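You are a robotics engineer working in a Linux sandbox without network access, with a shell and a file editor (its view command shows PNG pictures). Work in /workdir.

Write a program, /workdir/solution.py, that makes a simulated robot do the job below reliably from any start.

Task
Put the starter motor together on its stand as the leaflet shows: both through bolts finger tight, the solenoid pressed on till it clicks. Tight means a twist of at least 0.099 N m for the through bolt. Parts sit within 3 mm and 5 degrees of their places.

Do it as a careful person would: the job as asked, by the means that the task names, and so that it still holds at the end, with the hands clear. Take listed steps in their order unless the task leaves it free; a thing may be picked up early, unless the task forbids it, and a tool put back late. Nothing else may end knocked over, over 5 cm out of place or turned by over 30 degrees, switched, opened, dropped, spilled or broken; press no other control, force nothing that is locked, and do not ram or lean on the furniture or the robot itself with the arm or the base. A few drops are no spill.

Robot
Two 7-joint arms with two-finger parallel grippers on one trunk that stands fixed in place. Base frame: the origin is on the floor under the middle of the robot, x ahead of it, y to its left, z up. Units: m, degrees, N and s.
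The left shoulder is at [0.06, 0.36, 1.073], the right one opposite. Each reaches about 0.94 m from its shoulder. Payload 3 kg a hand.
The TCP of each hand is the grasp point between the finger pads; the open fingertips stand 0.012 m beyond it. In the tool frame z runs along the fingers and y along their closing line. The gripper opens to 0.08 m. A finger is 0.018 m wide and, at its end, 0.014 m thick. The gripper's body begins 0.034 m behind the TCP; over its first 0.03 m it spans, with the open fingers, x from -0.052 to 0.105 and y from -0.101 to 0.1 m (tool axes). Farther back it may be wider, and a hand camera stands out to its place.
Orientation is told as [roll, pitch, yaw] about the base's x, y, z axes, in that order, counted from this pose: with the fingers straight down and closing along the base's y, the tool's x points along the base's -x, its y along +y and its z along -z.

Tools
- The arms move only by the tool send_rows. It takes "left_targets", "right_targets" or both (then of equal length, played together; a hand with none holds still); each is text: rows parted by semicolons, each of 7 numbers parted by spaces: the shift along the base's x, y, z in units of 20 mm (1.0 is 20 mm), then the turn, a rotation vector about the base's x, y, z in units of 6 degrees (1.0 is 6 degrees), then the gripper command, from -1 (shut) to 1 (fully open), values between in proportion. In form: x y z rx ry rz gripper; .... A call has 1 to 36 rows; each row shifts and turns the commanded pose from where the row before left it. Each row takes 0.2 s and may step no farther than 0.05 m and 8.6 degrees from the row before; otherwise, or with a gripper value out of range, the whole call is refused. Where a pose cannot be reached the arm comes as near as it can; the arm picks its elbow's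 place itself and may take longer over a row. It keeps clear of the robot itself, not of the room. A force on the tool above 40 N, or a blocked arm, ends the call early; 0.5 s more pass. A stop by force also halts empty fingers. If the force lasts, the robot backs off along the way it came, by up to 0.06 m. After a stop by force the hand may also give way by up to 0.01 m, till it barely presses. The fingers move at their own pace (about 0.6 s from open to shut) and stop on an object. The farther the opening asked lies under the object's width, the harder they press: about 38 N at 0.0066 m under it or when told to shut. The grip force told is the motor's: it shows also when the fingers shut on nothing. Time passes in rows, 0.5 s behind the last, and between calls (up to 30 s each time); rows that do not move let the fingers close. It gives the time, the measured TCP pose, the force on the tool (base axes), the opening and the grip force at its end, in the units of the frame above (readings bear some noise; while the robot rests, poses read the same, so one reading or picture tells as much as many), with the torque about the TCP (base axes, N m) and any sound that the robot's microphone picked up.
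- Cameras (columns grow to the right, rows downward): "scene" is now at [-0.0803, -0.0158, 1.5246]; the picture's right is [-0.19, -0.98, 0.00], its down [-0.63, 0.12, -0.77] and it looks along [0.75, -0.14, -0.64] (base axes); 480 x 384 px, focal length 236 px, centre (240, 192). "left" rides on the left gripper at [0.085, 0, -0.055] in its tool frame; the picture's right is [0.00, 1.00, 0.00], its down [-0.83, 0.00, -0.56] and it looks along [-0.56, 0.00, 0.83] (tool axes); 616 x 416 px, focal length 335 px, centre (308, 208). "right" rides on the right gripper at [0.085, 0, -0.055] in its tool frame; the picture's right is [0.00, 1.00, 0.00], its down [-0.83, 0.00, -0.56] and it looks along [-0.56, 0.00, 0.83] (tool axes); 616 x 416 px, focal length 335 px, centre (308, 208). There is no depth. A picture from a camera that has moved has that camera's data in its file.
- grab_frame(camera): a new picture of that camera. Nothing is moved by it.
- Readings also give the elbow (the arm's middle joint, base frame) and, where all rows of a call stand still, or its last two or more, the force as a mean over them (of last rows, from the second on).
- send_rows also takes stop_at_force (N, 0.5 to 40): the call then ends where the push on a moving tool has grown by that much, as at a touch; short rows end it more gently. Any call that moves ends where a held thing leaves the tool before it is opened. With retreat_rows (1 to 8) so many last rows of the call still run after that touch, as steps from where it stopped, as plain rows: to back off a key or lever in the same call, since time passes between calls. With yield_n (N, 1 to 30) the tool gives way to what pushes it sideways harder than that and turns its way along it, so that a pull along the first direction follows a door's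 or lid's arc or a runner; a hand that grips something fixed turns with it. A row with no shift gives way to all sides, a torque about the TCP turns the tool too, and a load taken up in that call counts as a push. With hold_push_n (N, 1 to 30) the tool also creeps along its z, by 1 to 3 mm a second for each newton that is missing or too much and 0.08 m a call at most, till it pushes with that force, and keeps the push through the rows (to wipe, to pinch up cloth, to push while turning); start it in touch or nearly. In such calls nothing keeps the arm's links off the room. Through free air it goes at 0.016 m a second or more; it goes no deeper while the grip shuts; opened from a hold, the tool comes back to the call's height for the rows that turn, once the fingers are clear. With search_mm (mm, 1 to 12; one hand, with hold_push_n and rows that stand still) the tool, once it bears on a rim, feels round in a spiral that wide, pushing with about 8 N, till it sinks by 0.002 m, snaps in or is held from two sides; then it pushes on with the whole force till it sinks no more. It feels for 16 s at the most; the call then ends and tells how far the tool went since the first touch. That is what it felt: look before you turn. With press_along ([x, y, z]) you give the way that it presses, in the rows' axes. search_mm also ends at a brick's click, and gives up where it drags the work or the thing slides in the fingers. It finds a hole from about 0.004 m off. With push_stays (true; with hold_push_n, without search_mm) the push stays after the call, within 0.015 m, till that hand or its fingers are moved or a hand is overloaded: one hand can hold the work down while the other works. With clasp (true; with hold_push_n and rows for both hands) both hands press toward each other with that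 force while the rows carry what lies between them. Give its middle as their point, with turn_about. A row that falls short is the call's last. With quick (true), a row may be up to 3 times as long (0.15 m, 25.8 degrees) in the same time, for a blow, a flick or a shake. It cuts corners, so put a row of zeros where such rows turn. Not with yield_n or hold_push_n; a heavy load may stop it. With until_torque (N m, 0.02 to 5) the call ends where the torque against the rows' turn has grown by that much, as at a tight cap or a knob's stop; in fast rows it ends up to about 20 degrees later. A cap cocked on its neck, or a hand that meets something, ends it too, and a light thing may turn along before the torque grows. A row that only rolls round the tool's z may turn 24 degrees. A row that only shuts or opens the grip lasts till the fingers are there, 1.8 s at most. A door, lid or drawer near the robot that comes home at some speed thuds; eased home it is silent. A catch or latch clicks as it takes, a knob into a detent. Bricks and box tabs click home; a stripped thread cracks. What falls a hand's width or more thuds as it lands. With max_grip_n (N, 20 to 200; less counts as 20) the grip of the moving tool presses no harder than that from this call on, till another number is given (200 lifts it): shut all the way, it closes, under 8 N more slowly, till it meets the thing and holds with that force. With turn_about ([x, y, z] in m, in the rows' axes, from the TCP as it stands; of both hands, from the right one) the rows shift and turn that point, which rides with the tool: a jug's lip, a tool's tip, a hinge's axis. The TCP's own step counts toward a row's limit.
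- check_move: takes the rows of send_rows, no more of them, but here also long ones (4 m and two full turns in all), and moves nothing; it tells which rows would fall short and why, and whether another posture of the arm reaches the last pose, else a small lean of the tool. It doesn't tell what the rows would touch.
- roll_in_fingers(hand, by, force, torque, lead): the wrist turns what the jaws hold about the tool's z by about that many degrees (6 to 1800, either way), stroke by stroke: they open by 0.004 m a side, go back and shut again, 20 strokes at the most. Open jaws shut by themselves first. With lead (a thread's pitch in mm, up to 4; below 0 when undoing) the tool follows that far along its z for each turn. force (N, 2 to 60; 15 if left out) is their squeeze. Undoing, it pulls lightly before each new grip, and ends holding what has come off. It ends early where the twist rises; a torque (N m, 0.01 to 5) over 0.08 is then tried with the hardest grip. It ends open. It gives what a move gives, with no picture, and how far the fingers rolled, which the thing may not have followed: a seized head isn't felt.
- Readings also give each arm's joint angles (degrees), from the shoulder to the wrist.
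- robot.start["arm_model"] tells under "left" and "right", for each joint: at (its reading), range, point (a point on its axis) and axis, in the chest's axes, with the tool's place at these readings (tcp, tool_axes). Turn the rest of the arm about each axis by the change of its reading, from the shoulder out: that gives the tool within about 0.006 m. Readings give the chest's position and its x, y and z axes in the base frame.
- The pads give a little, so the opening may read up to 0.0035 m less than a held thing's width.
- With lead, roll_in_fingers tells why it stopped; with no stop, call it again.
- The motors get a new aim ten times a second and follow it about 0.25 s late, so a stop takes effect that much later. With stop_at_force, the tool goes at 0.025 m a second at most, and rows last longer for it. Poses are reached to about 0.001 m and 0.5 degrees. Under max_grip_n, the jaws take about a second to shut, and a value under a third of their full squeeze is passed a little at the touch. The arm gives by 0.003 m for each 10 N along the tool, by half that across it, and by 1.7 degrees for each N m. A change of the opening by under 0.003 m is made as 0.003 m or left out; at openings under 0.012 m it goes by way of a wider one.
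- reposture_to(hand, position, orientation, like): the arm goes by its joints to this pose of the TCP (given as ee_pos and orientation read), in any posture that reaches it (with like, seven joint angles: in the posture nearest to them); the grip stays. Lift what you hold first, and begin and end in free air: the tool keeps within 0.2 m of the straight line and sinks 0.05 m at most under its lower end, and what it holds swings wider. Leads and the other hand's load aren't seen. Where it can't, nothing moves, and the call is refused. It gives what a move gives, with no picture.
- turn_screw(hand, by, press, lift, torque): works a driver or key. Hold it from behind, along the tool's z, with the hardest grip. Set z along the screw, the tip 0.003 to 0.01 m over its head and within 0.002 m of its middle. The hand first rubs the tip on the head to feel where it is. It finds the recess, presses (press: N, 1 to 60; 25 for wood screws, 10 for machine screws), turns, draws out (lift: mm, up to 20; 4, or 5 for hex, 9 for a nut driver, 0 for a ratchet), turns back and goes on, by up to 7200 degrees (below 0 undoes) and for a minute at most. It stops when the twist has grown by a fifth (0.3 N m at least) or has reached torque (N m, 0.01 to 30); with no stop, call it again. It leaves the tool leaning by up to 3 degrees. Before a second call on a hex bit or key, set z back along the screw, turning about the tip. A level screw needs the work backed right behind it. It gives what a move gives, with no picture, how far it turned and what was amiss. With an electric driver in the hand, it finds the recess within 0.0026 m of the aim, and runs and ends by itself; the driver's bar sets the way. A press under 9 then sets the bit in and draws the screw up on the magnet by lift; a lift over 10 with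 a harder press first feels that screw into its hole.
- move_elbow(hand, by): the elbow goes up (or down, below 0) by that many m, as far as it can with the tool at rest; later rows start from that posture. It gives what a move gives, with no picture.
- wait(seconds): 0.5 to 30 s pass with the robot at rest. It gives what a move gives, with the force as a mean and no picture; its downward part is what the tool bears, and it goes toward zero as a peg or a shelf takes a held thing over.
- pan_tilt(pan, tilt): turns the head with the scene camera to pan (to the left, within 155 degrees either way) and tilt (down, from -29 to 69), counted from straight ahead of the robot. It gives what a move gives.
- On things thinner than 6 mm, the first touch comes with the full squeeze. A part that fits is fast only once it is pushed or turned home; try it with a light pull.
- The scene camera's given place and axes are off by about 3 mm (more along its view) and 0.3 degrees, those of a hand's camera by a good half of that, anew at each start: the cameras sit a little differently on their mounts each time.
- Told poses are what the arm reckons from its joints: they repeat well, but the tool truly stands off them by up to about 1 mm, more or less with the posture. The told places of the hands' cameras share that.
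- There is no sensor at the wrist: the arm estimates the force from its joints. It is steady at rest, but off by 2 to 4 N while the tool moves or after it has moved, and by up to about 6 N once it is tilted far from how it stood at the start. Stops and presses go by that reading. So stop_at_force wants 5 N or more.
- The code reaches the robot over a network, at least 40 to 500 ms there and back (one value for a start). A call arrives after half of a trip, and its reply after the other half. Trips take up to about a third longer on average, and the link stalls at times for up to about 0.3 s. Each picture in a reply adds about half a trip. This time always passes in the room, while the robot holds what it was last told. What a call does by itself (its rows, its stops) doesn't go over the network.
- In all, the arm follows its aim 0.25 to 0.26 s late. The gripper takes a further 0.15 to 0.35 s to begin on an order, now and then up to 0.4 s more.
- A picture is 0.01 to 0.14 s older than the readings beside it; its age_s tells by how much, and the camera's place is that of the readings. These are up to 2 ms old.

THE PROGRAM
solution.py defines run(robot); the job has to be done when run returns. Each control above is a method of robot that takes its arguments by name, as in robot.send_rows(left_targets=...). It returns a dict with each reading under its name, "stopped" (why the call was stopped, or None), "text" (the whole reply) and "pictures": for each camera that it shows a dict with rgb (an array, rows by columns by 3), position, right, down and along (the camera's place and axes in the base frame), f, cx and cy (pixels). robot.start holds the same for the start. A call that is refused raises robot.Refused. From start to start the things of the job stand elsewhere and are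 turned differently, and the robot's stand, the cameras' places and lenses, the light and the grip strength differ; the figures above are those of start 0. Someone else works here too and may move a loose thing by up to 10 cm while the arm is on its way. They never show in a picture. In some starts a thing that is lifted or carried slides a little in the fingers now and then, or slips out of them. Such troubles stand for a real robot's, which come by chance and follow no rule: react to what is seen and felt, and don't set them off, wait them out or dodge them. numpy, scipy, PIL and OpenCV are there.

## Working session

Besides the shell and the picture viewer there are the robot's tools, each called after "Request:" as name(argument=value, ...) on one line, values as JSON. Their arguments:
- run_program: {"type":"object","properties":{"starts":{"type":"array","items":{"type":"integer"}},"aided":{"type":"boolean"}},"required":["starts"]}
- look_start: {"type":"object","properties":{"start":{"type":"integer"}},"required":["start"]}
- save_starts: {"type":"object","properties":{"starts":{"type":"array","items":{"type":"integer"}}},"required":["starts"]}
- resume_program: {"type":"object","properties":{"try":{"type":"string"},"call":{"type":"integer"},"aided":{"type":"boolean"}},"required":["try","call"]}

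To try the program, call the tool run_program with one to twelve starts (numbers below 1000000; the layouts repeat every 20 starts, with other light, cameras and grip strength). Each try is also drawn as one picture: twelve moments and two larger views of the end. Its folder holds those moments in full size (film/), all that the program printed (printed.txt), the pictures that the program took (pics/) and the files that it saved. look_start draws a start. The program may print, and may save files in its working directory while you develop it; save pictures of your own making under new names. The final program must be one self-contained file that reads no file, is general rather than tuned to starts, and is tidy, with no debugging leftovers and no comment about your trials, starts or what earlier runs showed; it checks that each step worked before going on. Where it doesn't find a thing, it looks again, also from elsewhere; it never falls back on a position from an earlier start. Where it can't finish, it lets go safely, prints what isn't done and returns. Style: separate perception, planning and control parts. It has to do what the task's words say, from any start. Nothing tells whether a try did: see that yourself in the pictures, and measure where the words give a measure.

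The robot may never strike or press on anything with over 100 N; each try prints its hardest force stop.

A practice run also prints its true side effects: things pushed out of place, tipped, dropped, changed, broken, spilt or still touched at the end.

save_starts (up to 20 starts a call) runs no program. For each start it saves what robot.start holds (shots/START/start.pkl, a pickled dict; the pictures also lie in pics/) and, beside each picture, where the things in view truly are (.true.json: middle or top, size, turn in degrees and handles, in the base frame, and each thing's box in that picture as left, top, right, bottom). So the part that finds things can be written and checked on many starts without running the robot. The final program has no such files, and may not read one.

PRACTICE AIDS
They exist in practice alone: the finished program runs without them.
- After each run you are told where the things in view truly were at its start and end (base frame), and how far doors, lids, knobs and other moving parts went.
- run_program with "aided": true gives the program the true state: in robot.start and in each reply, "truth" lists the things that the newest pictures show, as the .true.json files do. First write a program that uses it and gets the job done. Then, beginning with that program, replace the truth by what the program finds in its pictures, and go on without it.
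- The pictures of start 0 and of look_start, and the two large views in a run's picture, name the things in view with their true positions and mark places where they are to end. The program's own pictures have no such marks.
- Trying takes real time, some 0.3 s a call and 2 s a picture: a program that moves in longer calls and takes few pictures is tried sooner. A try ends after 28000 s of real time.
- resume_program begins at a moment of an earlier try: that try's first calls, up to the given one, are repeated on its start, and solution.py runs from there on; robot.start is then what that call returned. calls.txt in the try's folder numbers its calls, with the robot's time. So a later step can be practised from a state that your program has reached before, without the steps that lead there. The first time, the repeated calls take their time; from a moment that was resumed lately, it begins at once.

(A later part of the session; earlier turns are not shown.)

```bash
cd /workdir; grep -v "^glide\|   check\|  found\|slid?\|      px" runs/023_start10/out.txt | awk '/===== planet/{f=1} /===== gear cover/{f=0} f' | cut -c1-200 | head -120
```

```text
===== planet carrier 149.3
plan planet carrier tilt 0 left pick [859.1  62.  832.5] [ 0.31 -0.31 -0.9 ] swing -25 w 41.5 place [ 771.2 -120.   867.3] [ 0.31 -0.31 -0.9 ] swing -11 cost 76   real 213
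  fit 27 yaw planet carrier moved [ 1.7 -1.  -1.8] [ 0.  -0.   0.2] sup 0.85/473 at [860.8  61.  744.5] yaw 0.5
  fit 28 hover planet carrier moved [-0.4 -0.2  0.1] [-0.   0.2 -0. ] sup 0.80/291 at [860.3  60.8 744.6] yaw 0.5
grip [0.1 0.2 0.1] 41.5 0.041 28.7 [ 0.2 -1.1  1.9]
  fit 29 held planet carrier moved [ 0.3 -0.   0.2] [-0.1  0.1  0. ] sup 0.71/415 at [ 771.1 -120.2  871.1] yaw 0.2
  fit 29 base ring gear moved [ 0.3  1.4 -0.7] [ 0.  0. -0.] sup 0.83/262 at [ 771.6 -118.5  826.1] yaw -37.4
  fit 30 held planet carrier moved [ 0.  -0.1 -0. ] [-0.  0. -0.] sup 0.69/413 at [ 771.4 -118.1  854.5] yaw 0.2
down False [-0.4  0.6  0. ] [0.3 1.2 0.6] 0.041
  TRUTH planet carrier [0.771, -0.119, 0.826] [0.78, 0.871] yaw -90.0 tilt 0
  fit 31 seated colour 0.82 planet carrier moved [-0.1  0.2  0.8] [-0.2 -0.2 -1. ] sup 0.65/107 at [ 771.6 -118.5  758.7] yaw -1.0
  TRUTH planet carrier [0.77, -0.119, 0.804] [0.759, 0.85] yaw -91.0 tilt 0
SNAP at call 96 real 255
===== planet gear 196.3
plan planet gear tilt 0 left pick [653.3 -42.5 764.1] [ 0.35 -0.14 -0.93] swing 12 w 17.0 place [ 764.7 -106.   867.2] [ 0.26 -0.26 -0.93] swing -12 cost 77   real 260
  fit 33 hover planet gear moved [-1.3  1.5 -0.1] [ 0. -0.  0.] sup 0.60/122 at [652.  -40.9 741.5] yaw 0.0
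grip [0.7 0.  0.9] 17.0 0.0 21.4 [-0.3  1.6  2.2]
planet gear: the jaws did not close on it; trying again.
SETBACK at call 108 [('left', array([653.4, -41.9, 812.3]), 0.0309), ('right', array([ 499.6, -449.9, 1050.5]), 0.0799)]
  TRUTH planet gear [0.679, -0.17, 0.746] [0.74, 0.753] yaw -71.0 tilt 0
  TRUTH planet gear [0.658, -0.055, 0.746] [0.74, 0.753] yaw -109.0 tilt 0
===== planet gear 218.0
   likely planet gear [array([659.4, -54.7, 746.9]), array([527.1, 164.4, 790.5]), array([524. , 174.3, 746.7]), array([502.4, 164.8, 788.7]), array([494.6, 174.8, 750. ])]
  fit 40 close 0.62 tilt 2 planet gear moved [0. 0. 0.] [0. 0. 0.] sup 0.62/207 at [659.2 -55.1 740.8] yaw 141.4
plan planet gear tilt 0 left pick [659.2 -55.1 763.3] [ 0.32 -0.19 -0.93] swing 5 w 17.0 place [ 764.7 -106.   867.2] [ 0.26 -0.26 -0.93] swing -12 cost 79   real 334
  fit 44 hover planet gear moved [-0.9  1.7 -0. ] [-0. -0.  0.] sup 0.67/121 at [658.2 -53.5 740.8] yaw 141.4
grip [-0.3 -0.  -0.4] 17.0 0.0153 29.0 [-0.1  0.4  2.5]
  fit 45 held planet gear moved [-0.3 -0.  -0.6] [ 0.3  0.4 -0. ] sup 0.60/114 at [ 764.4 -105.7  889.2] yaw 126.8
  fit 45 base planet carrier moved [-0.5  0.6  0.2] [-0.  -0.   0.1] sup 0.62/96 at [ 771.1 -117.9  758.9] yaw -0.9
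  fit 46 held planet gear moved [-0.2  0.1  0. ] [ 0.1  0.2 -0. ] sup 0.73/115 at [ 763.7 -105.7  855.2] yaw 126.8
  fit 47 held planet gear moved [-0.1  0.1  0. ] [ 0.1  0.2 -0. ] sup 0.71/115 at [ 763.6 -105.7  855.4] yaw 126.8
down False [-0.2  0.6  0.2] [ 0.5 -0.9  0. ] 0.0153
  TRUTH planet gear [0.764, -0.107, 0.851] [0.845, 0.858] yaw -124.0 tilt 0
  fit 48 seated colour 0.79 planet gear moved [0.1 0.4 1.1] [-0.1 -0.1  0. ] sup 0.73/61 at [ 764.3 -105.   837. ] yaw 126.8
  TRUTH planet gear [0.764, -0.107, 0.842] [0.836, 0.849] yaw -124.0 tilt 0
===== planet gear 297.9
plan planet gear tilt 0 right pick [ 628.7 -219.7  764.3] [ 0.42 -0.11 -0.9 ] swing -29 w 17.0 place [ 763.8 -130.1  867.6] [ 0.27  0.35 -0.9 ] swing 34 cost 103   real 373
  fit 50 hover planet gear moved [-1.5 -1.   0. ] [-0.  0. -0.] sup 0.58/124 at [ 627.2 -220.8  741.6] yaw -0.0
grip [ 0.7 -0.  -0.3] 17.0 0.0154 29.2 [ 0.5 -1.   1.7]
  fit 51 held planet gear moved [-0.1 -0.1 -0.7] [-0.4  0.2  0. ] sup 0.65/116 at [ 763.7 -131.1  889.4] yaw 67.2
  fit 51 base planet carrier moved [ 0.7 -1.7  0.2] [ 0.  -0.  -0.1] sup 0.66/68 at [ 771.8 -119.6  759.1] yaw -1.0
  fit 52 held planet gear moved [-0.2 -0.2  0. ] [-0.4  0.3 -0. ] sup 0.71/116 at [ 764.6 -132.2  856. ] yaw 67.7
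down False [-0.  -0.2 -0.3] [ 0.6 -0.5  0.7] 0.0154
  TRUTH planet gear [0.765, -0.107, 0.843] [0.836, 0.849] yaw -124.0 tilt 0
  TRUTH planet gear [0.765, -0.13, 0.851] [0.844, 0.858] yaw -45.0 tilt 3
  fit 53 seated colour 0.85 planet gear moved [ 0.1  0.4 -1.4] [0.  0.1 0. ] sup 0.54/49 at [ 764.6 -131.5  834.6] yaw 67.2
  TRUTH planet gear [0.764, -0.107, 0.842] [0.836, 0.849] yaw -123.0 tilt 0
  TRUTH planet gear [0.764, -0.133, 0.842] [0.836, 0.849] yaw -46.0 tilt 0
===== planet gear 332.4
plan planet gear tilt 0 right pick [ 679.7 -170.1  764.5] [ 0.46 -0.19 -0.87] swing 140 w 17.0 place [619.2 -24.4 763.3] [-0.13 -0.48 -0.87] swing 44 cost 183 ASIDE  real 410
  fit 55 hover planet gear moved [ 0.  -0.9  0. ] [-0. -0.  0.] sup 0.60/83 at [ 679.7 -171.   741.6] yaw -0.0
grip [ 0.7  0.5 -1. ] 17.0 0.0153 29.3 [-1.7 -1.6  2.2]
put down [ 0.8 -0.6  0.4] [-1.2 -2.1  2.1]
  fit 56 close 0.62 tilt 1 planet gear moved [0. 0. 0.] [0. 0. 0.] sup 0.63/209 at [620.1 -24.3 740.7] yaw -152.4
===== planet gear 376.8
plan planet gear tilt 0 right pick [620.1 -24.3 762.9] [ 0.28  0.08 -0.96] swing -16 w 17.0 place [ 786.  -119.9  867.2] [ 0.29  0.   -0.96] swing -18 cost 77   real 455
  fit 60 hover planet gear moved [ 0.  -0.1  0. ] [ 0. -0.  0.] sup 0.59/114 at [620.1 -24.4 740.8] yaw -152.4
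grip [ 0.6 -0.4 -0.5] 17.0 0.0153 29.1 [ 0.2 -3.2  2.1]
  fit 61 held planet gear moved [-0.1 -0.2 -0.3] [-0.  0.  0.] sup 0.57/108 at [ 786.2 -118.8  889.6] yaw -167.2
  fit 61 base planet carrier moved [ 0.3 -0.9  0.1] [ 0.  -0.   0.5] sup 0.56/64 at [ 772.2 -120.6  759.1] yaw -0.5
  fit 62 held planet gear moved [-0.2 -0.4  0. ] [-0.1  0.4 -0. ] sup 0.62/108 at [ 786.8 -121.4  855.5] yaw -167.2
  fit 63 held planet gear moved [-0.1 -0.   0.1] [-0.   0.3 -0. ] sup 0.51/108 at [ 786.6 -120.9  856.4] yaw -167.2
down True [-0.3  0.2  4.2] [-0.1 -0.3  1.5] 0.0153
  TRUTH planet gear [0.786, -0.12, 0.855] [0.848, 0.862] yaw -168.0 tilt 1
  TRUTH planet gear [0.764, -0.108, 0.842] [0.836, 0.849] yaw -122.0 tilt 0
  TRUTH planet gear [0.764, -0.133, 0.842] [0.836, 0.849] yaw -46.0 tilt 0
  fit 65 held planet gear moved [ 0.2  0.  -0. ] [ 0.  -0.2  0. ] sup 0.52/109 at [ 786.7 -121.   890.2] yaw -167.2
  fit 65 base planet carrier moved [-0.1  0.1 -0. ] [-0.  -0.   0.1] sup 0.52/64 at [ 772.1 -120.5  759.1] yaw -0.5
  fit 66 held planet gear moved [-0.1 -0.   0. ] [-0.   0.3 -0. ] sup 0.58/108 at [ 786.7 -120.9  855.9] yaw -167.2
down True [ 0.3 -0.2  4.6] [-0.4 -2.3  1. ] 0.0153
  TRUTH planet gear [0.787, -0.12, 0.856] [0.849, 0.862] yaw -168.0 tilt 1
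  TRUTH planet gear [0.764, -0.108, 0.842] [0.836, 0.849] yaw -122.0 tilt 0
  TRUTH planet gear [0.764, -0.133, 0.842] [0.836, 0.849] yaw -45.0 tilt 0
  fit 68 held planet gear moved [0.1 0.  0. ] [ 0.  -0.2  0. ] sup 0.51/109 at [ 786.3 -120.7  890.7] yaw -167.2
  fit 68 base planet carrier moved [0.4 0.1 0.1] [ 0.  -0.   0.3] sup 0.56/64 at [ 772.5 -120.4  759.2] yaw -0.2
  fit 69 held planet gear moved [-0.2 -0.   0. ] [-0.1  0.1 -0. ] sup 0.54/108 at [ 786.5 -120.4  857. ] yaw -167.2
down True [-0.2  0.6  4.6] [ 0.3 -1.6  2.1] 0.0153
  TRUTH planet gear [0.787, -0.119, 0.855] [0.849, 0.862] yaw -168.0 tilt 1
  TRUTH planet gear [0.764, -0.108, 0.842] [0.836, 0.849] yaw -122.0 tilt 0
  TRUTH planet gear [0.764, -0.133, 0.842] [0.836, 0.849] yaw -45.0 tilt 0
planet gear: it does not go into its seat; trying again.
SETBACK at call 225 [('left', array([ 499.6,  449. , 1050. ]), 0.0799), ('right', array([ 787.4, -120.4,  912.2]), 0.0153)]
  TRUTH planet gear [0.787, -0.12, 0.896] [0.889, 0.903] yaw -168.0 tilt 1
  TRUTH planet gear [0.764, -0.108, 0.842] [0.836, 0.849] yaw -122.0 tilt 0
  TRUTH planet gear [0.764, -0.133, 0.842] [0.836, 0.849] yaw -45.0 tilt 0
put down [ 0.5  1.  -0.2] [ 0.5 -2.4  1.7]
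===== planet gear 432.7
   likely planet gear [array([621.3, -24. , 746.9]), array([526.4, 166. , 784.1]), array([524.1, 175.3, 752.4]), array([489.5, 174.9, 749.4]), array([500.8, 165.8, 784.6]), array([826.6, -81.1, 902.6]
  fit 77 close 0.59 tilt 2 planet gear moved [0. 0. 0.] [0. 0. 0.] sup 0.61/209 at [620.7 -23.9 740.6] yaw -174.9
plan planet gear tilt 0 right pick [620.7 -23.9 762.7] [ 0.28  0.08 -0.96] swing -16 w 17.0 place [ 786.6 -120.5  867.3] [ 0.29  0.   -0.96] swing -18 cost 76   real 582
  fit 81 hover planet gear moved [ 0.4 -0.3  0.1] [ 0. -0. -0.] sup 0.55/114 at [621.1 -24.2 740.7] yaw -174.9
grip [-0.2 -0.2 -1. ] 17.0 0.0153 29.0 [ 0.3 -0.6  1. ]
  fit 82 held planet gear moved [-0.7  0.1 -1.4] [0.1 0.3 0. ] sup 0.59/106 at [ 785.6 -120.6  889.4] yaw 170.1
  fit 82 base planet carrier moved [-0.  -0.2  0. ] [ 0.  -0.   0.4] sup 0.59/62 at [ 772.5 -120.6  759.3] yaw 0.2
  fit 83 held planet gear moved [-0.  -0.1 -0.1] [ 0.1  0.1 -0. ] sup 0.60/108 at [ 785.9 -120.6  855.6] yaw 170.1
  fit 84 held planet gear moved [-0.1 -0.   0. ] [ 0.1  0.1 -0. ] sup 0.65/108 at [ 785.8 -120.6  855.8] yaw 170.1
  fit 85 held planet gear moved [-0.  -0.1  0. ] [ 0.1 -0.  -0. ] sup 0.60/107 at [ 786.8 -120.8  856.8] yaw 170.1
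down True [ 0.3 -0.   4.6] [-0.6 -2.2  1.3] 0.0153
  TRUTH planet gear [0.787, -0.12, 0.856] [0.849, 0.862] yaw -167.0 tilt 1
  TRUTH planet gear [0.764, -0.108, 0.842] [0.836, 0.849] yaw -122.0 tilt 0
  TRUTH planet gear [0.764, -0.133, 0.842] [0.836, 0.849] yaw -45.0 tilt 0
  fit 87 held planet gear moved [ 0.1  0.1 -0. ] [ 0.1 -0.1  0. ] sup 0.61/108 at [ 786.5 -119.9  890.8] yaw 170.5
  fit 87 base planet carrier moved [0.2 0.  0. ] [ 0.  -0.   0.4] sup 0.67/61 at [ 772.7 -120.6  759.3] yaw 0.6
  fit 88 held planet gear moved [-0.2 -0.   0. ] [ 0.1  0.1 -0. ] sup 0.63/107 at [ 786.3 -120.6  856.4] yaw 171.0
down True [-0.7 -0.6  3.6] [-2.   0.5  2.5] 0.0153
  TRUTH planet gear [0.786, -0.12, 0.855] [0.848, 0.861] yaw -166.0 tilt 1
  TRUTH planet gear [0.764, -0.108, 0.842] [0.836, 0.849] yaw -122.0 tilt 0
  TRUTH planet gear [0.764, -0.133, 0.842] [0.836, 0.849] yaw -45.0 tilt 0
  fit 90 held planet gear moved [0.1 0.1 0. ] [ 0.1 -0.   0. ] sup 0.64/108 at [ 786.8 -120.8  891.7] yaw 170.4
  fit 90 base planet carrier moved [-0.2 -0.6  0.1] [ 0. -0.  0.] sup 0.57/60 at [ 772.5 -121.1  759.4] yaw 0.6
  fit 91 held planet gear moved [-0.1 -0.1  0. ] [-0.   0.1  0. ] sup 0.60/107 at [ 786.8 -121.3  856.9] yaw 170.4
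down True [-0.1 -0.1  3.8] [-1.8  0.1  1.8] 0.0153
  TRUTH planet gear [0.786, -0.12, 0.855] [0.849, 0.862] yaw -167.0 tilt 1
  TRUTH planet gear [0.764, -0.108, 0.842] [0.836, 0.849] yaw -122.0 tilt 0
  TRUTH planet gear [0.764, -0.133, 0.842] [0.836, 0.849] yaw -45.0 tilt 0
planet gear: it does not go into its seat; trying again.
SETBACK at call 285 [('left', array([ 500.3,  449.7, 1050.3]), 0.0799), ('right', array([ 786.9, -121.4,  912.7]), 0.0153)]
  TRUTH planet gear [0.786, -0.121, 0.896] [0.889, 0.903] yaw -167.0 tilt 1
  TRUTH planet gear [0.764, -0.108, 0.842] [0.836, 0.849] yaw -122.0 tilt 0
  TRUTH planet gear [0.764, -0.133, 0.842] [0.836, 0.849] yaw -45.0 tilt 0
```

```bash
cd /workdir; cat src/c_perception.py
```

```text
# =============================================================================
# Perception
# =============================================================================

CAMERA = Pose([0.085, 0.0, -0.055],
              np.array([[0.0, 1.0, 0.0], [-0.8269, 0.0, -0.56236], [-0.56236, 0.0, 0.8269]]).T)

# Straight edges of one finger pad in the tool frame (y counted from the jaw's
# face), each with the sign of the brightness step across it.
PAD_EDGES = MM * np.array([[[9.0, -0.32, 9.09], [9.0, 8.70, 9.29]],
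                           [[9.0, 9.12, 7.14], [9.0, 9.18, -4.37]],
                           [[-9.0, 1.51, -5.33], [-9.0, 7.62, -5.50]],
                           [[4.89, 8.87, -5.0], [-7.15, 8.88, -5.0]]])
PAD_EDGE_SIGNS = np.array([-1.0, -1.0, 1.0, -1.0])

# Boxes (low and high corner) that cover one finger, in the same frame.
FINGER_BOXES = MM * np.array([[[-10.0, -0.5, -6.5], [10.0, 15.5, 13.0]],
                              [[-11.0, 7.0, -15.0], [11.0, 23.0, -4.0]],
                              [[-12.0, 12.0, -36.0], [12.0, 29.0, -13.0]]])


def sample(image, pixels, method=cv2.INTER_LINEAR):
    """Values of an image at an array of (column, row) positions."""
    count = pixels.size // 2
    table = np.zeros((count // 256 + 1, 256, 2), np.float32)
    table.reshape(-1, 2)[:count] = pixels.reshape(-1, 2)
    values = cv2.remap(image, table, None, method, borderMode=cv2.BORDER_REPLICATE)
    return values.reshape((-1,) + image.shape[2:])[:count].reshape(pixels.shape[:-1] + image.shape[2:])


def batches(items, size):
    """The items in lots that fit into memory when each one takes `size` samples."""
    return np.array_split(items, len(items) * size // 100000 + 1)


def peak(profiles, offsets, weights=1.0):
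    """Sub-sample position and height of the highest point of each profile."""
    index = (profiles * weights)[..., 1:-1].argmax(-1)[..., None] + 1
    before, top, after = (np.take_along_axis(profiles, index + i, -1)[..., 0] for i in (-1, 0, 1))
    shift = 0.5 * (before - after) / np.minimum(before - 2 * top + after, -1e-6)
    return offsets[index[..., 0]] + np.clip(shift, -1, 1) * (offsets[1] - offsets[0]), top


class View:
    """A picture with the pose of its camera and, for a hand camera, of the hand."""

    def __init__(self, picture, camera, tool=None, opening=None):
        self.rgb = np.asarray(picture["rgb"], np.float32)
        self.focal = picture["f"]
        self.centre = np.array([picture["cx"], picture["cy"]]) - 0.5
        self.size = np.array(self.rgb.shape[1::-1])
        self.camera, self.tool, self.opening = camera, tool, opening
        self.tone = cv2.GaussianBlur(np.sqrt(self.rgb + 20.0), (0, 0), 0.6)
        self.slope = [cv2.Sobel(self.tone, cv2.CV_32F, dx, 1 - dx, ksize=3) / 8 for dx in (1, 0)]

    @cached_property
    def tint(self):
        """Warmth, hue and brightness of each pixel against the table, which is the bluest large thing in view."""
        levels = np.log(cv2.GaussianBlur(self.rgb, (0, 0), 0.8) + 10.0)
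        some = levels[::4, ::4].reshape(-1, 3)
        blueness = some[:, 2] - some[:, 0]
        red, green, blue = np.moveaxis(levels - np.median(some[blueness > np.percentile(blueness, 75)], 0), -1, 0)
        return np.stack([red - blue, (red + blue) / 2 - green, green], -1)

    def likeness(self, colours):
        """How well each pixel matches one of the colours, from 0 to 1."""
        misses = [(((self.tint - np.float32(mean)) / np.float32(spread)) ** 2).sum(-1) for mean, spread in colours]
        return 1 / (1 + (np.min(misses, 0) / 1.8) ** 2)

    def cover(self, placed):
        """A mask of the pixels that the fingers and the placed shapes take up."""
        mask = np.zeros(self.rgb.shape[:2], np.float32)
        solids = [pose.apply(face) for shape, pose in placed for face in shape.circles()]
        if self.tool is not None:
            solids += [self.tool.apply((np.array(list(product(*box.T))) + [0, self.opening / 2, 0]) * [1, side, 1])
                       for box in FINGER_BOXES for side in (1, -1)]
        for solid in solids:
            if self.camera.local(solid)[:, 2].min() > 0.01:
                cv2.fillConvexPoly(mask, cv2.convexHull(np.rint(self.project(solid)).astype(np.int32)), 1.0)
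        mask = cv2.dilate(mask, np.ones((3, 3)))
        mask[[0, -1]] = mask[:, [0, -1]] = 1.0
        return mask

    def project(self, points):
        local = self.camera.local(points)
        return local[..., :2] / np.maximum(local[..., 2:], 1e-3) * self.focal + self.centre

    def rays(self, pixels):
        plane = (np.asarray(pixels, float) - self.centre) / self.focal
        return unit(np.concatenate([plane, np.ones_like(plane[..., :1])], -1) @ self.camera.R.T)

    def at_height(self, pixels, z):
        rays = self.rays(pixels)
        return self.camera.p + rays * (z - self.camera.p[2]) / np.minimum(rays[..., 2:], -1e-3)

    def normals(self, points, tangents):
        """Picture positions of edge points and the unit normals of the edges there."""
        pixels = self.project(points)
        along = unit(self.project(points + 1e-4 * tangents) - pixels)
        return pixels, np.stack([-along[..., 1], along[..., 0]], -1)

    def shows(self, points, margin=3.0):
        """Which points lie inside the picture and are not behind a finger."""
        pixels = self.project(points)
        seen = ((pixels > margin) & (pixels < self.size - 1 - margin)).all(-1)
        if self.tool is None:
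            return seen
        for side in (1.0, -1.0):
            mirror, jaw = np.array([1.0, side, 1.0]), np.array([0.0, self.opening / 2, 0.0])
            eye = self.tool.local(self.camera.p) * mirror - jaw
            sight = self.tool.local(points) * mirror - jaw - eye
            sight = np.where(np.abs(sight) < 1e-9, 1e-9, sight)
            for low, high in FINGER_BOXES:
                a, b = (low - eye) / sight, (high - eye) / sight
                enter, leave = np.minimum(a, b).max(-1), np.maximum(a, b).min(-1)
                seen &= (enter > leave) | (enter > 1.0)
        return seen


def calibrate_mount(picture, opening):
    """Where a hand camera really sits on its hand, from the open pads in its picture.

    Returns the shift (m, tool frame), the roll (degrees) and the remaining misfit (px).
    """
    grey = cv2.GaussianBlur(np.asarray(picture["rgb"], np.float32).mean(-1), (0, 0), 0.6)
    share = np.linspace(0, 1, 14)[:, None]
    points = PAD_EDGES[:, None, 0] * (1 - share) + PAD_EDGES[:, None, 1] * share + [0, opening / 2, 0]
    tangents = np.broadcast_to((PAD_EDGES[:, 1] - PAD_EDGES[:, 0])[:, None], points.shape)
    points, tangents = (np.stack([a, a * [1, -1, 1]]) for a in (points, unit(tangents)))
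    signs = np.outer([1.0, -1.0], PAD_EDGE_SIGNS)[..., None]
    view = View(picture, CAMERA)

    def outline(mount):
        view.camera = mounted_camera(mount[:3] * MM, mount[3])
        return view.normals(points, tangents)

    mount = np.zeros(4)
    for span in (14.0, 6.0, 2.5, 2.0):
        pixels, normals = outline(mount)
        offsets = np.arange(-span - 0.5, span + 0.51, 0.25)
        across = sample(grey, pixels[..., None, :] + normals[..., None, :] * offsets[:, None],
                        cv2.INTER_CUBIC).mean(2)
        gaps, contrast = peak((across[..., 4:] - across[..., :-4]) * signs, offsets[2:-2])
        jacobian = np.stack([((outline(mount + 0.01 * step)[0] - pixels) * normals).sum(-1).mean(2).ravel() / 0.01
                             for step in np.eye(4)], -1)
        trust = np.clip(contrast.ravel() / 15, 0.02, 1.0) ** 2
        weights = trust
        for _ in range(5):
            change = np.linalg.solve(jacobian.T @ (jacobian * weights[:, None]) + np.diag([0.01, 0.01, 0.01, 0.1]),
                                     jacobian.T @ (weights * gaps.ravel()))
            misfit = gaps.ravel() - jacobian @ change
            weights = trust / (1 + (4 * misfit / span) ** 2)
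        mount += change
    return mount[:3] * MM, mount[3], float(np.sqrt(np.mean(misfit ** 2)))


def mounted_camera(shift, roll):
    return Pose(CAMERA.p + shift, CAMERA.R @ about_z(roll))


@dataclass
class Fit:
    """A measured pose, with the share of the shape's edges that were found where it puts them."""
    pose: Pose
    support: float
    points: int


def in_sight(points, view, placed):
    """Which points the view shows, with none of the placed shapes in front of them."""
    seen = view.shows(points)
    for shape, pose in placed:
        seen[seen] = ~shape.hides(pose.local(points[seen]), pose.local(view.camera.p))
    return seen


def visible_edges(shape, pose, view, others=(), spacing=2.5):
    """Edge points and tangents (base frame) of a placed shape that the view can see."""
    eye = pose.local(view.camera.p)
    points, tangents = shape.edges(eye, spacing * np.linalg.norm(eye - shape.middle) / view.focal)
    points, tangents = pose.apply(points), tangents @ pose.R.T
    keep = in_sight(points, view, [(shape, pose), *others])
    return points[keep], tangents[keep]


def edge_strength(view, pixels, normals):
    """How clearly an edge with the given normal runs through each pixel, from 0 to 1."""
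    dx, dy = (sample(slope, pixels) for slope in view.slope)
    nx, ny = normals[..., :1], normals[..., 1:]
    across = ((dx * nx + dy * ny) ** 2).sum(-1)
    along = ((dy * nx - dx * ny) ** 2).sum(-1)
    return np.sqrt(across / (across + 12 * along + 0.15))


def slide_shape(shape, pose, views, shifts, others=()):
    """Mean edge strength of the shape after each of the given shifts."""
    total, count = np.zeros(len(shifts)), 0
    for view in views:
        points, tangents = visible_edges(shape, pose, view, others, spacing=4.0)
        if len(points):
            normals = view.normals(points, tangents)[1]
            total += np.concatenate([edge_strength(view, view.project(points + some[:, None]), normals).sum(1)
                                     for some in batches(shifts, len(points))])
            count += len(points)
    return total / max(count, 1)


def grid(*axes):
    """All sums of multiples of the axes; each is given as (direction, reach, step)."""
    shifts = np.zeros((1, 3))
    for direction, reach, step in axes:
        count = int(np.ceil(reach / step))
        line = np.arange(-count, count + 1)[:, None] * step * np.asarray(direction)
        shifts = (shifts[:, None] + line).reshape(-1, 3)
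    return shifts


def refine(shape, pose, views, slack, others=(), axes=np.eye(3), prior=None, pivot=None,
           spans=(3.0, 2.0, 1.5, 1.5)):
    """Fits a shape's edges to the pictures.

    `slack` tells how far the pose may plausibly lie from `prior`: three shifts
    (mm) and three turns (degrees, about `pivot`), along the columns of `axes`.
    """
    prior = prior or pose
    pivot = shape.middle if pivot is None else pivot
    stiffness = np.diag(1 / np.maximum(slack, 1e-3) ** 2)
    for span in spans:
        centre = pose.apply(pivot)
        rows, gaps, strengths = [], [], []
        for view in views:
            points, tangents = visible_edges(shape, pose, view, others)
            if not len(points):
                continue
            pixels, normals = view.normals(points, tangents)
            offsets = np.arange(-span - 1.0, span + 1.01, 0.5)
            line = pixels[:, None] + normals[:, None] * offsets[:, None]
            tone = sum(sample(view.tone, line + side * normals[:, None, ::-1] * [-1, 1], cv2.INTER_CUBIC)
                       for side in (-1.0, 0.0, 1.0)) / 3
            step = np.linalg.norm(tone[:, 2:] - tone[:, :-2], axis=-1)
            crest = np.pad((step[:, 1:-1] >= step[:, :-2]) & (step[:, 1:-1] >= step[:, 2:]), ((0, 0), (1, 1)))
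            gap, height = peak(step, offsets[1:-1], crest * np.exp(-(offsets[1:-1] / span) ** 2))
            motions = [MM * axis + 0 * points for axis in axes.T]
            motions += [np.radians(1.0) * np.cross(axis, points - centre) for axis in axes.T]
            rows.append(np.stack([((view.project(points + 0.01 * motion) - pixels) * normals).sum(-1) / 0.01
                                  for motion in motions], -1))
            gaps.append(gap)
            strengths.append(crest.any(1) * height ** 2 / (height ** 2 + 0.15))
        if not rows:
            return Fit(pose, 0.0, 0)
        jacobian, gap, strength = (np.concatenate(a) for a in (rows, gaps, strengths))
        strayed = np.concatenate([(centre - prior.apply(pivot)) / MM @ axes,
                                  rotation_vector(pose.R @ prior.R.T) @ axes])
        misfit = gap
        for scale in np.linspace(span / 2, span / 3.5, 4):
            weights = strength / (1 + (misfit / scale) ** 2) ** 2
            information = jacobian.T @ (jacobian * weights[:, None]) + stiffness
            change = np.linalg.solve(information, jacobian.T @ (weights * gap) - stiffness @ strayed)
            misfit = gap - jacobian @ change
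        pose = pose.turned(rotation(axes @ change[3:]), centre).shifted(MM * axes @ change[:3])
    support = float(np.mean(strength * (np.abs(misfit) < 0.8)))
    return Fit(pose, support, len(gap))


def polish(shape, pose, views, slack, turns, others=()):
    """The best of the fits that start from the pose and from it turned a little either way about its own axes."""
    starts = [pose.turned(rotation(side * pose.R @ turn), pose.apply(shape.middle)) for turn in turns for side in (1, -1)]
    return max((refine(shape, start, views, slack, others) for start in [pose] + starts), key=lambda fit: fit.support)


def best_yaw(shape, pose, views, others=()):
    """The pose turned about its own axis to where its edges match best."""
    for reach, step in ((shape.period / 2, 5.0), (4.0, 2.0)):
        turned = [Pose(pose.p, pose.R @ about_z(angle)) for angle in np.arange(-reach, reach + 0.1, step)]
        pose = max(turned, key=lambda option: slide_shape(shape, option, views, np.zeros((1, 3)), others)[0])
    return pose


def sight_thread(pose, view):
    """Tips a bolt toward or away from the camera till its bright thread begins where the picture shows it."""
    head = pose.apply(UP * BOLT_HEAD)
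    side = unit(np.cross(pose.R[:, 2], head - view.camera.p))
    angles = np.arange(-14.0, 14.0, 0.1)
    heights = BOLT_THREAD + MM * np.array([-2.2, -1.2, 1.2, 2.2, 6.0, 12.0, 20.0, 30.0])
    facing = pose.apply(UP * heights[:, None]) + 2.5 * MM * np.cross(pose.R[:, 2], side) - head
    points = head + np.stack([facing @ rotation(side * angle).T for angle in angles])
    tones = sum(sample(view.tone, view.project(points + side * offset * MM)) for offset in (-1, 0, 1))[..., :2].mean(-1) / 3
    step = tones[:, :2].mean(1) - tones[:, 2:4].mean(1) - np.abs(np.diff(tones[:, 2:])).sum(1)
    best = np.argmax(step - 0.003 * angles ** 2)
    if step[best] < 0.5:
        return None
    return pose.turned(rotation(side * angles[best]), head)


def measure_bolt(pose, view, others=()):
    """Fits a bolt whose head lies about where `pose` puts it."""
< truncated lines 299-344 >
... is its pose in the tool frame, from which it may have slid."""
    shape, pose = part.shape, view.tool @ expected
    closing = view.tool.R[:, 1]
    axes = np.stack([unit(np.cross(closing, UP)), closing, UP], -1)
    pivot = pose.local(view.tool.p)

    def fitted(start, prior):
        if shape is BOLT:
            return measure_bolt(start, view)
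        return refine(shape, start, [view], (0.6, 0.5, 0.6, 0.5, 1.0, 0.0), axes=axes, prior=prior,
                      pivot=pivot, spans=(4.0, 3.0, 2.0, 1.5, 1.5))

    shifts = grid((axes[:, 0], 2 * MM, 0.5 * MM), (UP, 2 * MM, 0.25 * MM))
    fit = fitted(pose.shifted(shifts[slide_shape(shape, pose, [view], shifts).argmax()]), pose)
    shifts = grid((axes[:, 0], 2.4 * MM, 0.6 * MM), (UP, 6 * MM, 0.4 * MM)) - 4 * MM * UP
    starts = []
    for angle in np.arange(-15.0, 15.1, 3.0):
        swung = pose.turned(rotation(closing * angle), view.tool.p)
        strengths = slide_shape(shape, swung, [view], shifts)
        starts.append((strengths.max(), swung.shifted(shifts[strengths.argmax()])))
    slid = max((fitted(start, start) for _, start in sorted(starts, key=lambda entry: -entry[0])[:3]),
               key=lambda option: option.support)
    dev_note("   slid?", round(fit.support, 2), round(slid.support, 2), dev_mm(slid.pose.apply(pivot) - fit.pose.apply(pivot)), rotation_vector(slid.pose.R @ fit.pose.R.T).round(1))  #DEV
    shown = np.linalg.norm(view.project(slid.pose.apply(shape.skin)) - view.project(fit.pose.apply(shape.skin)), axis=1)
    dev_note("      px", round(shown.max(), 1), round(shown.mean(), 1))  #DEV
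    return slid if slid.support > fit.support + 0.06 and shown.mean() > 2.5 else fit


def measure_seated(shape, seat, heights, views, others):
    """Fits a part that sits on the axis of `seat`, between the two heights over it."""
    shifts = grid(([1, 0, 0], MM, 0.5 * MM), ([0, 1, 0], MM, 0.5 * MM), (UP, np.ptp(heights) / 2, 0.4 * MM))
    shifts += UP * np.mean(heights)
    strengths = slide_shape(shape, seat, views, shifts, others) - 30 * np.hypot(shifts[:, 0], shifts[:, 1])
    return refine(shape, seat.shifted(shifts[strengths.argmax()]), views, (0.7, 0.7, 1.5, 0.7, 0.7, 3.0), others)


def measure_head(seat, views, others):
    """Fits the head of a bolt that hangs in its ear; `seat` is the bolt's pose where its thread begins to bite."""
    options = [measure_seated(BOLT_HEAD_ONLY, upright(seat.p, yaw), (-8 * MM, 7 * MM), views, others) for yaw in (0, 15, 30, 45)]
    return max(options, key=lambda option: option.support)


def measure_shank(seat, views, others):
    """How far the lower end of a bolt stands from the axis of `seat`, going by views from two sides."""
    sides, offsets = [unit(np.cross(UP, seat.p - view.camera.p)) for view in views], []
    for view, side in zip(views, sides):
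        shifts = grid((side, 12 * MM, 0.4 * MM))
        colours = [colour_share(BOLT_END_ONLY, seat.shifted(shift), [view], others, COLOURS[BOLT]) for shift in shifts]
        merits = slide_shape(BOLT_END_ONLY, seat, [view], shifts, others) * np.sqrt(colours)
        offsets.append(shifts[merits.argmax()] @ side)
        dev_note("   shank", dev_mm(offsets[-1]), round(merits.max(), 2))  #DEV
    return float(np.linalg.norm(np.linalg.lstsq(np.array(sides), offsets, rcond=None)[0]))


def colour_share(shape, pose, views, others, colours):
    """How well the views show the colours where the placed shape should be seen, from 0 to 1."""
    spots = pose.apply(shape.spots(300))
    values = np.concatenate([sample(view.likeness(colours), view.project(spots[in_sight(spots, view, others)])) for view in views])
    return float(values.sum() / (len(values) + 1))


class Colouring:
    """Where some views show certain colours; what the fingers and the placed shapes take up does not count."""

    def __init__(self, views, colours, placed=(), ground=(TABLE_BLUE,)):
        self.maps = []
        for view in views:
            free = 1.0 - view.cover(placed)
            own, other = view.likeness(colours), view.likeness(ground)
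            self.maps.append((view, np.stack([own * free, other * free, free], -1)))

    def blobs(self, spots, places, reach=None):
        """For each place: how well the colours show on the spots, and the ground on a ring round them."""
        middle = spots.mean(0)
        reach = reach or np.linalg.norm(spots - middle, axis=1).max() + 5 * MM
        total, weight = np.full(len(places), 0.3 * np.log(0.1)), np.full(len(places), 0.3)
        for view, layers in self.maps:
            centres = view.project(places + middle)
            for shown in batches(np.flatnonzero(((centres > 0) & (centres < view.size)).all(1)), len(spots) + 8):
                own, _, seen = sample(layers, view.project(places[shown, None] + spots)).mean(1).T
                sizes = view.focal * reach / np.linalg.norm(places[shown] + middle - view.camera.p, axis=1)
                ring = centres[shown, None] + sizes[:, None, None] * circle(1.0, 0.0, 8)[:, :2]
                _, ground, free = sample(layers, ring).mean(1).T
                total[shown] += seen ** 2 * np.log(own / (seen + 0.01) * (0.5 + 0.5 * (ground + 0.1) / (free + 0.2)) + 0.03)
                weight[shown] += seen ** 2
        return np.exp(total / weight)

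    def contrast(self, shape, middles, turns):
        """For poses given by the shape's middle and axes: how well it stands out from the ground there."""
        spots = middles[:, None] + (shape.spots(24) - shape.middle) @ np.swapaxes(turns, 1, 2)
        axes, total, weight = turns[:, :, 2], np.zeros(len(turns)), 0.4
        for view, layers in self.maps:
            sight = unit(view.camera.p - middles)
            side = unit(np.cross(axes, sight))
            angles = np.degrees(np.arccos(np.clip((sight * axes).sum(1), -1.0, 1.0)))
            frames = np.stack([np.cross(side, axes), side, axes], 1)
            outline = shape.outlines[np.rint(angles / 5).astype(int)].reshape(len(middles), -1, 3) @ frames
            values = sample(layers, view.project(np.concatenate([spots, middles[:, None] + outline], 1)))
            own, ground, seen = np.moveaxis(values, -1, 0)
            body, (inside, outside) = (own + seen) / 2 - 1.5 * ground, np.split(ground[:, 24:], 2, 1)
            total += body[:, :24].mean(1) + 2 * ((seen[:, 24:64] - inside) * outside).mean(1)
            weight += seen.mean(1)
        return total / weight / 3


def best_places(scores, places, count, apart):
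    """The best few of the places, each some way from the better ones, with their scores."""
    scores, least = scores.copy(), 0.5 * scores.max()
    for _ in range(count):
        best = scores.argmax()
        if scores[best] <= least:
            return
        yield places[best], scores[best]
        scores[np.linalg.norm(places - places[best], axis=1) < apart] = 0.0


def clearest(views, shape, pose, others, count):
    """The views that show most of the placed shape."""
    amounts = [len(visible_edges(shape, pose, view, others, spacing=5.0)[0]) for view in views]
    return [views[i] for i in np.argsort(amounts)[::-1][:count] if amounts[i] > 0.3 * max(amounts)]


def find_housing(space, views):
    """Looks for the nose housing on its red stand at all the places given; gives its fit, or None."""
    body = np.concatenate([circle(26 * MM, 0.0, 6), circle(12 * MM, -10 * MM, 3)])
    plate = np.concatenate([circle(50 * MM, -40 * MM, 8), circle(66 * MM, -76 * MM, 8)])
    scores = Colouring(views, [ALUMINIUM], ground=[STAND_RED]).blobs(body, space) * Colouring(views, [STAND_RED]).blobs(plate, space)
    fits = []
    for place, _ in best_places(scores, space, 3, 0.04):
        seeing = clearest(views, HOUSING_BORE, Pose(place), (), 3)
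        shifts = grid(([1, 0, 0], 0.03, 0.002), ([0, 1, 0], 0.03, 0.002), (UP, 0.036, 0.003))
        for shift, _ in best_places(slide_shape(HOUSING_BORE, Pose(place), seeing, shifts), shifts, 3, 0.008):
            slack = (4.0, 4.0, 6.0, 0.0, 0.0, 5.0)
            pose = refine(HOUSING, best_yaw(HOUSING, Pose(place + shift), seeing), seeing[:1], slack, spans=(4.0, 3.0)).pose
            fits.append(polish(HOUSING, pose, seeing[:1], slack, [3 * UP]))
    return max((fit for fit in fits if fit.support > 0.5), key=lambda fit: fit.support, default=None)


def find_standing(part, area, views, placed):
    """Looks for an upright part all over an area of the table; gives its fit, or None."""
    shape = part.shape
    stance = Pose(UP * RACK_FLOOR * bool(part.rack))
    spots = shape.spots(400)
    spots = spots[spots[:, 2] >= (BOLT_HEAD - 5 * MM if shape is BOLT else part.rack)]
    colouring = Colouring(views, COLOURS[shape], placed, [TABLE_BLUE] + [BROWN, CREAM] * bool(part.rack))
    scores = colouring.blobs(stance.apply(spots[::max(1, len(spots) // 24)]), area)
    found = []
    for place, score in best_places(scores, area, 10, max(0.02, shape.radius)):
        pose = stance.shifted(place)
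        near = [(other, at) for other, at in placed if flat_distance(at.p, place) < 0.16]
        near += [(rack_shape(part.rack), pose)] * bool(part.rack)
        fits = [measure_resting(shape, pose, [view], (16 if part.rack and shape is not BOLT else 7) * MM, near, any_yaw=True)
                for view in clearest(views, shape, pose, near, 2)]
        if fits:
            support = sum(fit.support * fit.points for fit in fits) / (sum(fit.points for fit in fits) + 12)
            fit = max(fits, key=lambda option: option.support * option.points / (option.points + 12))
            found.append((support * score ** 0.5, fit))
            dev_cand(part, fit, score, found[-1][0])  #DEV
    merit, fit = max(found, key=lambda entry: entry[0], default=(0.0, None))
    return fit if merit > 0.28 and fit.support > 0.5 else None


def likely_poses(shape, place, colouring, table, count=30, trials=80):
    """Poses near a place in which the shape stands out best, found by swarms of random trials; best first."""
    random = np.random.default_rng(0)
    spots = shape.spots(100) - shape.middle
    size = np.linalg.norm(spots, axis=1).max()
    tilts = np.resize([0, 90, 90, 180, 90, 45, 90, 90, 135, 90], count)
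    turns = np.array([about_z(137.5 * i) @ rotation([0.0, tilt, 0.0]) for i, tilt in enumerate(tilts)])
    middles = place + turns[:, :, 2] * np.resize([-0.4, 0.0, 0.4], count)[:, None] * shape.height
    for spread in np.geomspace(0.8, 0.02, 14):
        turn, shift = random.normal(size=(2, count * trials, 3)) * random.random((2, count * trials, 3)) ** 2 * spread
        turn[::trials] = shift[::trials] = 0.0
        before = turns.repeat(trials, 0)
        turns = Rotation.from_rotvec(2 * turn).as_matrix() @ before
        pivots = random.uniform(-0.5, 0.5, (count * trials, 1)) * shape.height
        middles = middles.repeat(trials, 0) + size * shift + pivots * (before - turns)[:, :, 2]
        resting = table + 1.5 * MM - (turns[:, 2] @ spots.T).min(1)
        middles[:, 2] = np.maximum(middles[:, 2], resting)
        scores = (colouring.contrast(shape, middles, turns) - np.minimum(5 * (middles[:, 2] - resting), 0.04)
                  - 20 * np.maximum(np.linalg.norm(middles - place, axis=1) - size, 0.0))
        best = np.arange(count) * trials + scores.reshape(count, trials).argmax(1)
        middles, turns, scores = middles[best], turns[best], scores[best]
    kept = []
    for i in np.argsort(-scores):
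        if all(abs(turns[i, :, 2] @ turns[j, :, 2]) < 0.98 or np.linalg.norm(middles[i] - middles[j]) > 0.2 * size for j in kept):
            kept.append(i)
    return [Pose(middles[i], turns[i]) @ Pose(-shape.middle) for i in kept]


LOOSE_SLACK = (3.0, 3.0, 3.0, 8.0, 8.0, 8.0)


def flipped(shape, pose):
    """The pose with the shape's ends exchanged."""
    return pose @ Pose(2 * shape.middle, rotation([180.0, 0.0, 0.0]))


def measure_loose(shape, pose, views, others=(), reach=5 * MM):
    """Fits a part that may lie any way up, from a rough pose."""
    step = 1.5 * min(np.linalg.norm(pose.apply(shape.middle) - view.camera.p) / view.focal for view in views)
    shifts = grid((pose.R[:, 0], reach / 2, step), (pose.R[:, 1], reach / 2, step), (pose.R[:, 2], reach, step))
    pose = pose.shifted(shifts[slide_shape(shape, pose, views, shifts, others).argmax()])
    pose = refine(shape, pose, views, LOOSE_SLACK, others, spans=(6.0, 4.0, 3.0, 2.0)).pose
    if shape.period:
        pose = best_yaw(shape, pose, views, others)
    return refine(shape, pose, views, LOOSE_SLACK, others)


def find_fallen(shape, space, views, placed, table, count):
    """Looks for a part in any attitude at so many of the places; gives its fits with their merits, best first."""
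    def colouring(some):
        return Colouring(some, COLOURS[shape], placed, [TABLE_BLUE, STAND_RED])

    core = min(shape.radius, shape.height / 2, 0.02) / 2 * np.concatenate([np.eye(3), -np.eye(3)])
    scores = colouring(views).blobs(core, space, max(shape.radius, min(shape.height / 2, 0.04)) + 0.008)
    found = []
    for place, _ in best_places(scores, space, count, 0.03):
        near = [(other, at) for other, at in placed if flat_distance(at.p, place) < 0.16]
        colours = colouring([view for view in views if view.shows(place[None])[0]])
        poses = likely_poses(shape, place, colours, table)[:5]
        seeing = clearest(views, shape, poses[0], near, 3)
        if not seeing:
            continue
        fits = [measure_loose(shape, pose, seeing, near) for pose in poses + [flipped(shape, pose) for pose in poses]]
        most = max(fit.points for fit in fits) + 1
        for fit in fits:
            contrast = colours.contrast(shape, fit.pose.apply(shape.middle)[None], fit.pose.R[None])[0]
            found.append((((fit.support - 0.3) * np.sqrt(fit.points / most) + 0.5) * max(contrast, 0.0), fit))
    return sorted(found, key=lambda entry: -entry[0])


def find_near_seat(part, seat, views, others):
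    """Looks for a part that has fallen onto its seat and may be caught on the way in; gives its fit, or None."""
    shape, starts = part.shape, []
    shifts = grid(([1, 0, 0], 0.012, 0.002), ([0, 1, 0], 0.012, 0.002), (UP, 0.008, 0.002))
    for height, tip in product(np.arange(0.006, part.entry + 0.014, 0.016), [0 * UP, *circle(10.0, 0.0, 6), *circle(22.0, 0.0, 8)]):
        pose = seat.turned(rotation(tip), seat.apply(shape.middle)).raised(height)
        strengths = slide_shape(shape, pose, views, shifts, others)
        starts.append((strengths.max(), pose.shifted(shifts[strengths.argmax()])))
    fits = [measure_loose(shape, pose, views, others, 2 * MM) for _, pose in sorted(starts, key=lambda entry: -entry[0])[:8]]
    merits = [fit.support * np.sqrt(colour_share(shape, fit.pose, views, others, COLOURS[shape])) for fit in fits]
    dev_note("   near seat", [(dev_mm(f.pose.p - seat.p), round(f.pose.tilt), round(f.support, 2), round(m, 2)) for f, m in zip(fits, merits)])  #DEV
    return fits[np.argmax(merits)] if max(merits) > 0.27 else None
```

```bash
cd /workdir; grep -v "^glide\|   check\|  found\|slid?\|      px" runs/023_start10/out.txt | awk '/===== planet/{f=1} /===== gear cover/{f=0} f' | cut -c1-200 | sed -n '121,200p' | grep -v "TRUTH planet gear \[0.764"; cat show.py; python3 show.py 023_start10 63,64,67,70 1 2 2>&1 | tail -3
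```

```text
put down [ 0.  -0.2 -0.1] [ 0.3 -0.4  1.1]
===== planet gear 537.9
   likely planet gear [array([622.6, -23.6, 746.9]), array([525.9, 170.3, 773.4]), array([489.4, 175.6, 751.6]), array([501.3, 166.8, 785.5]), array([827.9, -80.5, 901.6])]
  fit 99 close 0.59 tilt 1 planet gear moved [0. 0. 0.] [0. 0. 0.] sup 0.61/209 at [621.4 -24.3 740.5] yaw -155.1
plan planet gear tilt 0 right pick [621.4 -24.3 762.6] [ 0.28  0.08 -0.96] swing -16 w 17.0 place [ 786.5 -121.   867.6] [ 0.29  0.   -0.96] swing -18 cost 75   real 709
  fit 103 hover planet gear moved [ 0.3 -0.1  0. ] [ 0. -0.  0.] sup 0.59/114 at [621.6 -24.4 740.5] yaw -155.1
grip [-0.3 -0.2 -0.2] 17.0 0.0153 28.6 [ 1.4 -0.7  1.2]
  fit 104 held planet gear moved [ 0.   0.1 -0.1] [0.2 0.1 0. ] sup 0.64/105 at [ 786.8 -121.   890.3] yaw -170.0
  fit 104 base planet carrier moved [-0.4  0.3  0.1] [ 0.  -0.   0.4] sup 0.64/63 at [ 772.1 -120.8  759.5] yaw 1.1
  fit 105 held planet gear moved [-0.2 -0.2  0. ] [0.  0.4 0. ] sup 0.62/106 at [ 786.3 -120.9  857. ] yaw -169.9
down True [-0.   0.1  3.7] [-1.4 -0.6  0.9] 0.0153
  TRUTH planet gear [0.786, -0.12, 0.855] [0.849, 0.862] yaw -167.0 tilt 0
  fit 107 held planet gear moved [0.1 0.1 0. ] [ 0.2 -0.2 -0. ] sup 0.60/106 at [ 787.1 -120.2  891. ] yaw -170.0
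  fit 107 base planet carrier moved [0.2 0.2 0.1] [ 0.  -0.   0.2] sup 0.71/64 at [ 772.3 -120.6  759.7] yaw 1.2
  fit 108 held planet gear moved [-0.1 -0.1  0. ] [ 0.1  0.2 -0. ] sup 0.64/106 at [ 786.2 -120.7  856.8] yaw -170.0
down True [ 0.1 -0.7  3.5] [-0.8 -0.3  0.4] 0.0153
  TRUTH planet gear [0.786, -0.12, 0.855] [0.848, 0.862] yaw -167.0 tilt 1
  fit 110 held planet gear moved [-0.   0.1 -0. ] [ 0.2  0.2 -0. ] sup 0.63/106 at [ 786.2 -120.3  890.8] yaw -170.0
  fit 110 base planet carrier moved [-0.2 -0.2  0.1] [ 0.   0.  -0.1] sup 0.60/64 at [ 772.1 -120.8  759.7] yaw 1.1
  fit 111 held planet gear moved [-0.6 -0.  -1.4] [ 0.1  0.1 -0. ] sup 0.57/110 at [ 784.8 -120.9  855.8] yaw -170.0
  fit 112 held planet gear moved [-0.2 -0.1  0. ] [-0.1  0.1  0. ] sup 0.62/110 at [ 785.7 -121.1  857. ] yaw -170.0
down True [0.  0.2 3.7] [-2.3 -1.2  1.9] 0.0153
  TRUTH planet gear [0.786, -0.12, 0.855] [0.848, 0.862] yaw -167.0 tilt 2
planet gear: it does not go into its seat; trying again.
SETBACK at call 343 [('left', array([ 500.1,  449.8, 1050.3]), 0.0799), ('right', array([ 786.8, -120.8,  914.1]), 0.0153)]
  TRUTH planet gear [0.786, -0.12, 0.897] [0.89, 0.903] yaw -167.0 tilt 2
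put down [-0.1  0.3  0.1] [-0.7 -2.3  0.4]
===== planet gear 637.0
   likely planet gear [array([622.2, -23.6, 746.9]), array([526.4, 166.3, 781. ]), array([524.4, 172.6, 752.5]), array([502.6, 164.7, 786.9]), array([491.9, 173.3, 752.1])]
  fit 120 close 0.63 tilt 1 planet gear moved [0. 0. 0.] [0. 0. 0.] sup 0.63/209 at [621.6 -23.7 740.7] yaw -152.5
plan planet gear tilt 0 right pick [621.6 -23.7 762.8] [ 0.28  0.08 -0.96] swing -16 w 17.0 place [ 786.1 -120.5  867.9] [ 0.29  0.   -0.96] swing -18 cost 74   real 824
  fit 124 hover planet gear moved [ 0.2 -0.2  0. ] [ 0. -0.  0.] sup 0.65/114 at [621.8 -23.9 740.7] yaw -152.5
grip [0.3 0.5 0.1] 17.0 0.0153 29.2 [ 1.8 -1.   1.6]
  fit 125 held planet gear moved [ 0.   0.4 -0.2] [ 0.2 -0.   0. ] sup 0.59/106 at [ 785.1 -119.7  890.4] yaw -167.3
  fit 125 base planet carrier moved [-0.3  0.2  0.1] [ 0. -0. -0.] sup 0.66/67 at [ 771.8 -120.6  759.9] yaw 1.1
  fit 126 held planet gear moved [-0.2 -0.   0. ] [ 0. -0.  0.] sup 0.62/107 at [ 785.7 -120.1  856.6] yaw -167.3
down False [-0.1  0.1 -0.6] [0.4 0.2 0.8] 0.0153
  TRUTH planet gear [0.786, -0.12, 0.851] [0.845, 0.858] yaw -167.0 tilt 0
  fit 127 seated colour 0.47 planet gear moved [-0.3 -0.1  0.5] [-0.  -0.1  0. ] sup 0.53/106 at [ 785.6 -120.5  837.4] yaw -167.3
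  TRUTH planet gear [0.786, -0.12, 0.842] [0.836, 0.849] yaw -167.0 tilt 0
SNAP at call 388 real 846
exec(open('/workdir/dev.py').read())
SH={p.name:p.shape for p in [leaflet()[0]]+leaflet()[1]}
def load(run):
    log=pickle.load(open(glob.glob(f'/workdir/runs/{run}*/log.pkl')[0],'rb'))
    return log
def mkview(e):
    if e['pic']['rgb'].ndim<3: e['pic']['rgb']=cv2.imdecode(e['pic']['rgb'],1)
    return View(e['pic'],Pose(*e['cam']),Pose(*e['tool']),e['opening'])
def draw(e,scale=1.3,fits=True):
    v=mkview(e); im=cv2.resize((255*(v.rgb/255)**0.8).astype('u1')[...,::-1].copy(),None,fx=scale,fy=scale,interpolation=cv2.INTER_CUBIC)
    for f in e['fits'] if fits else ():
        P,_=visible_edges(SH[f['name']],Pose(*f['pose']),v,(),spacing=5)
        for u in (v.project(P)+.5)*scale-.5: cv2.circle(im,tuple((u*16).astype(int).tolist()),12,(0,255,0),-1,cv2.LINE_AA,4)
    return im[::-1,::-1].copy()
if __name__=='__main__':
    log=load(sys.argv[1]); ids=[int(a) for a in sys.argv[2].split(',')]; sc=float(sys.argv[3]) if len(sys.argv)>3 else 1.2
    w=int(sys.argv[4]) if len(sys.argv)>4 else 616
    ims=[draw(log[i],sc,'-n' not in sys.argv) for i in ids]; ims=[a[:,int((616-w)/2*sc):int((616-w)/2*sc)+int(w*sc)] for a in ims]
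    mont(ims,'v/a.png',None,1,min(len(ids),max(1,int(1600/(w*sc)))),[str(i) for i in ids])
```

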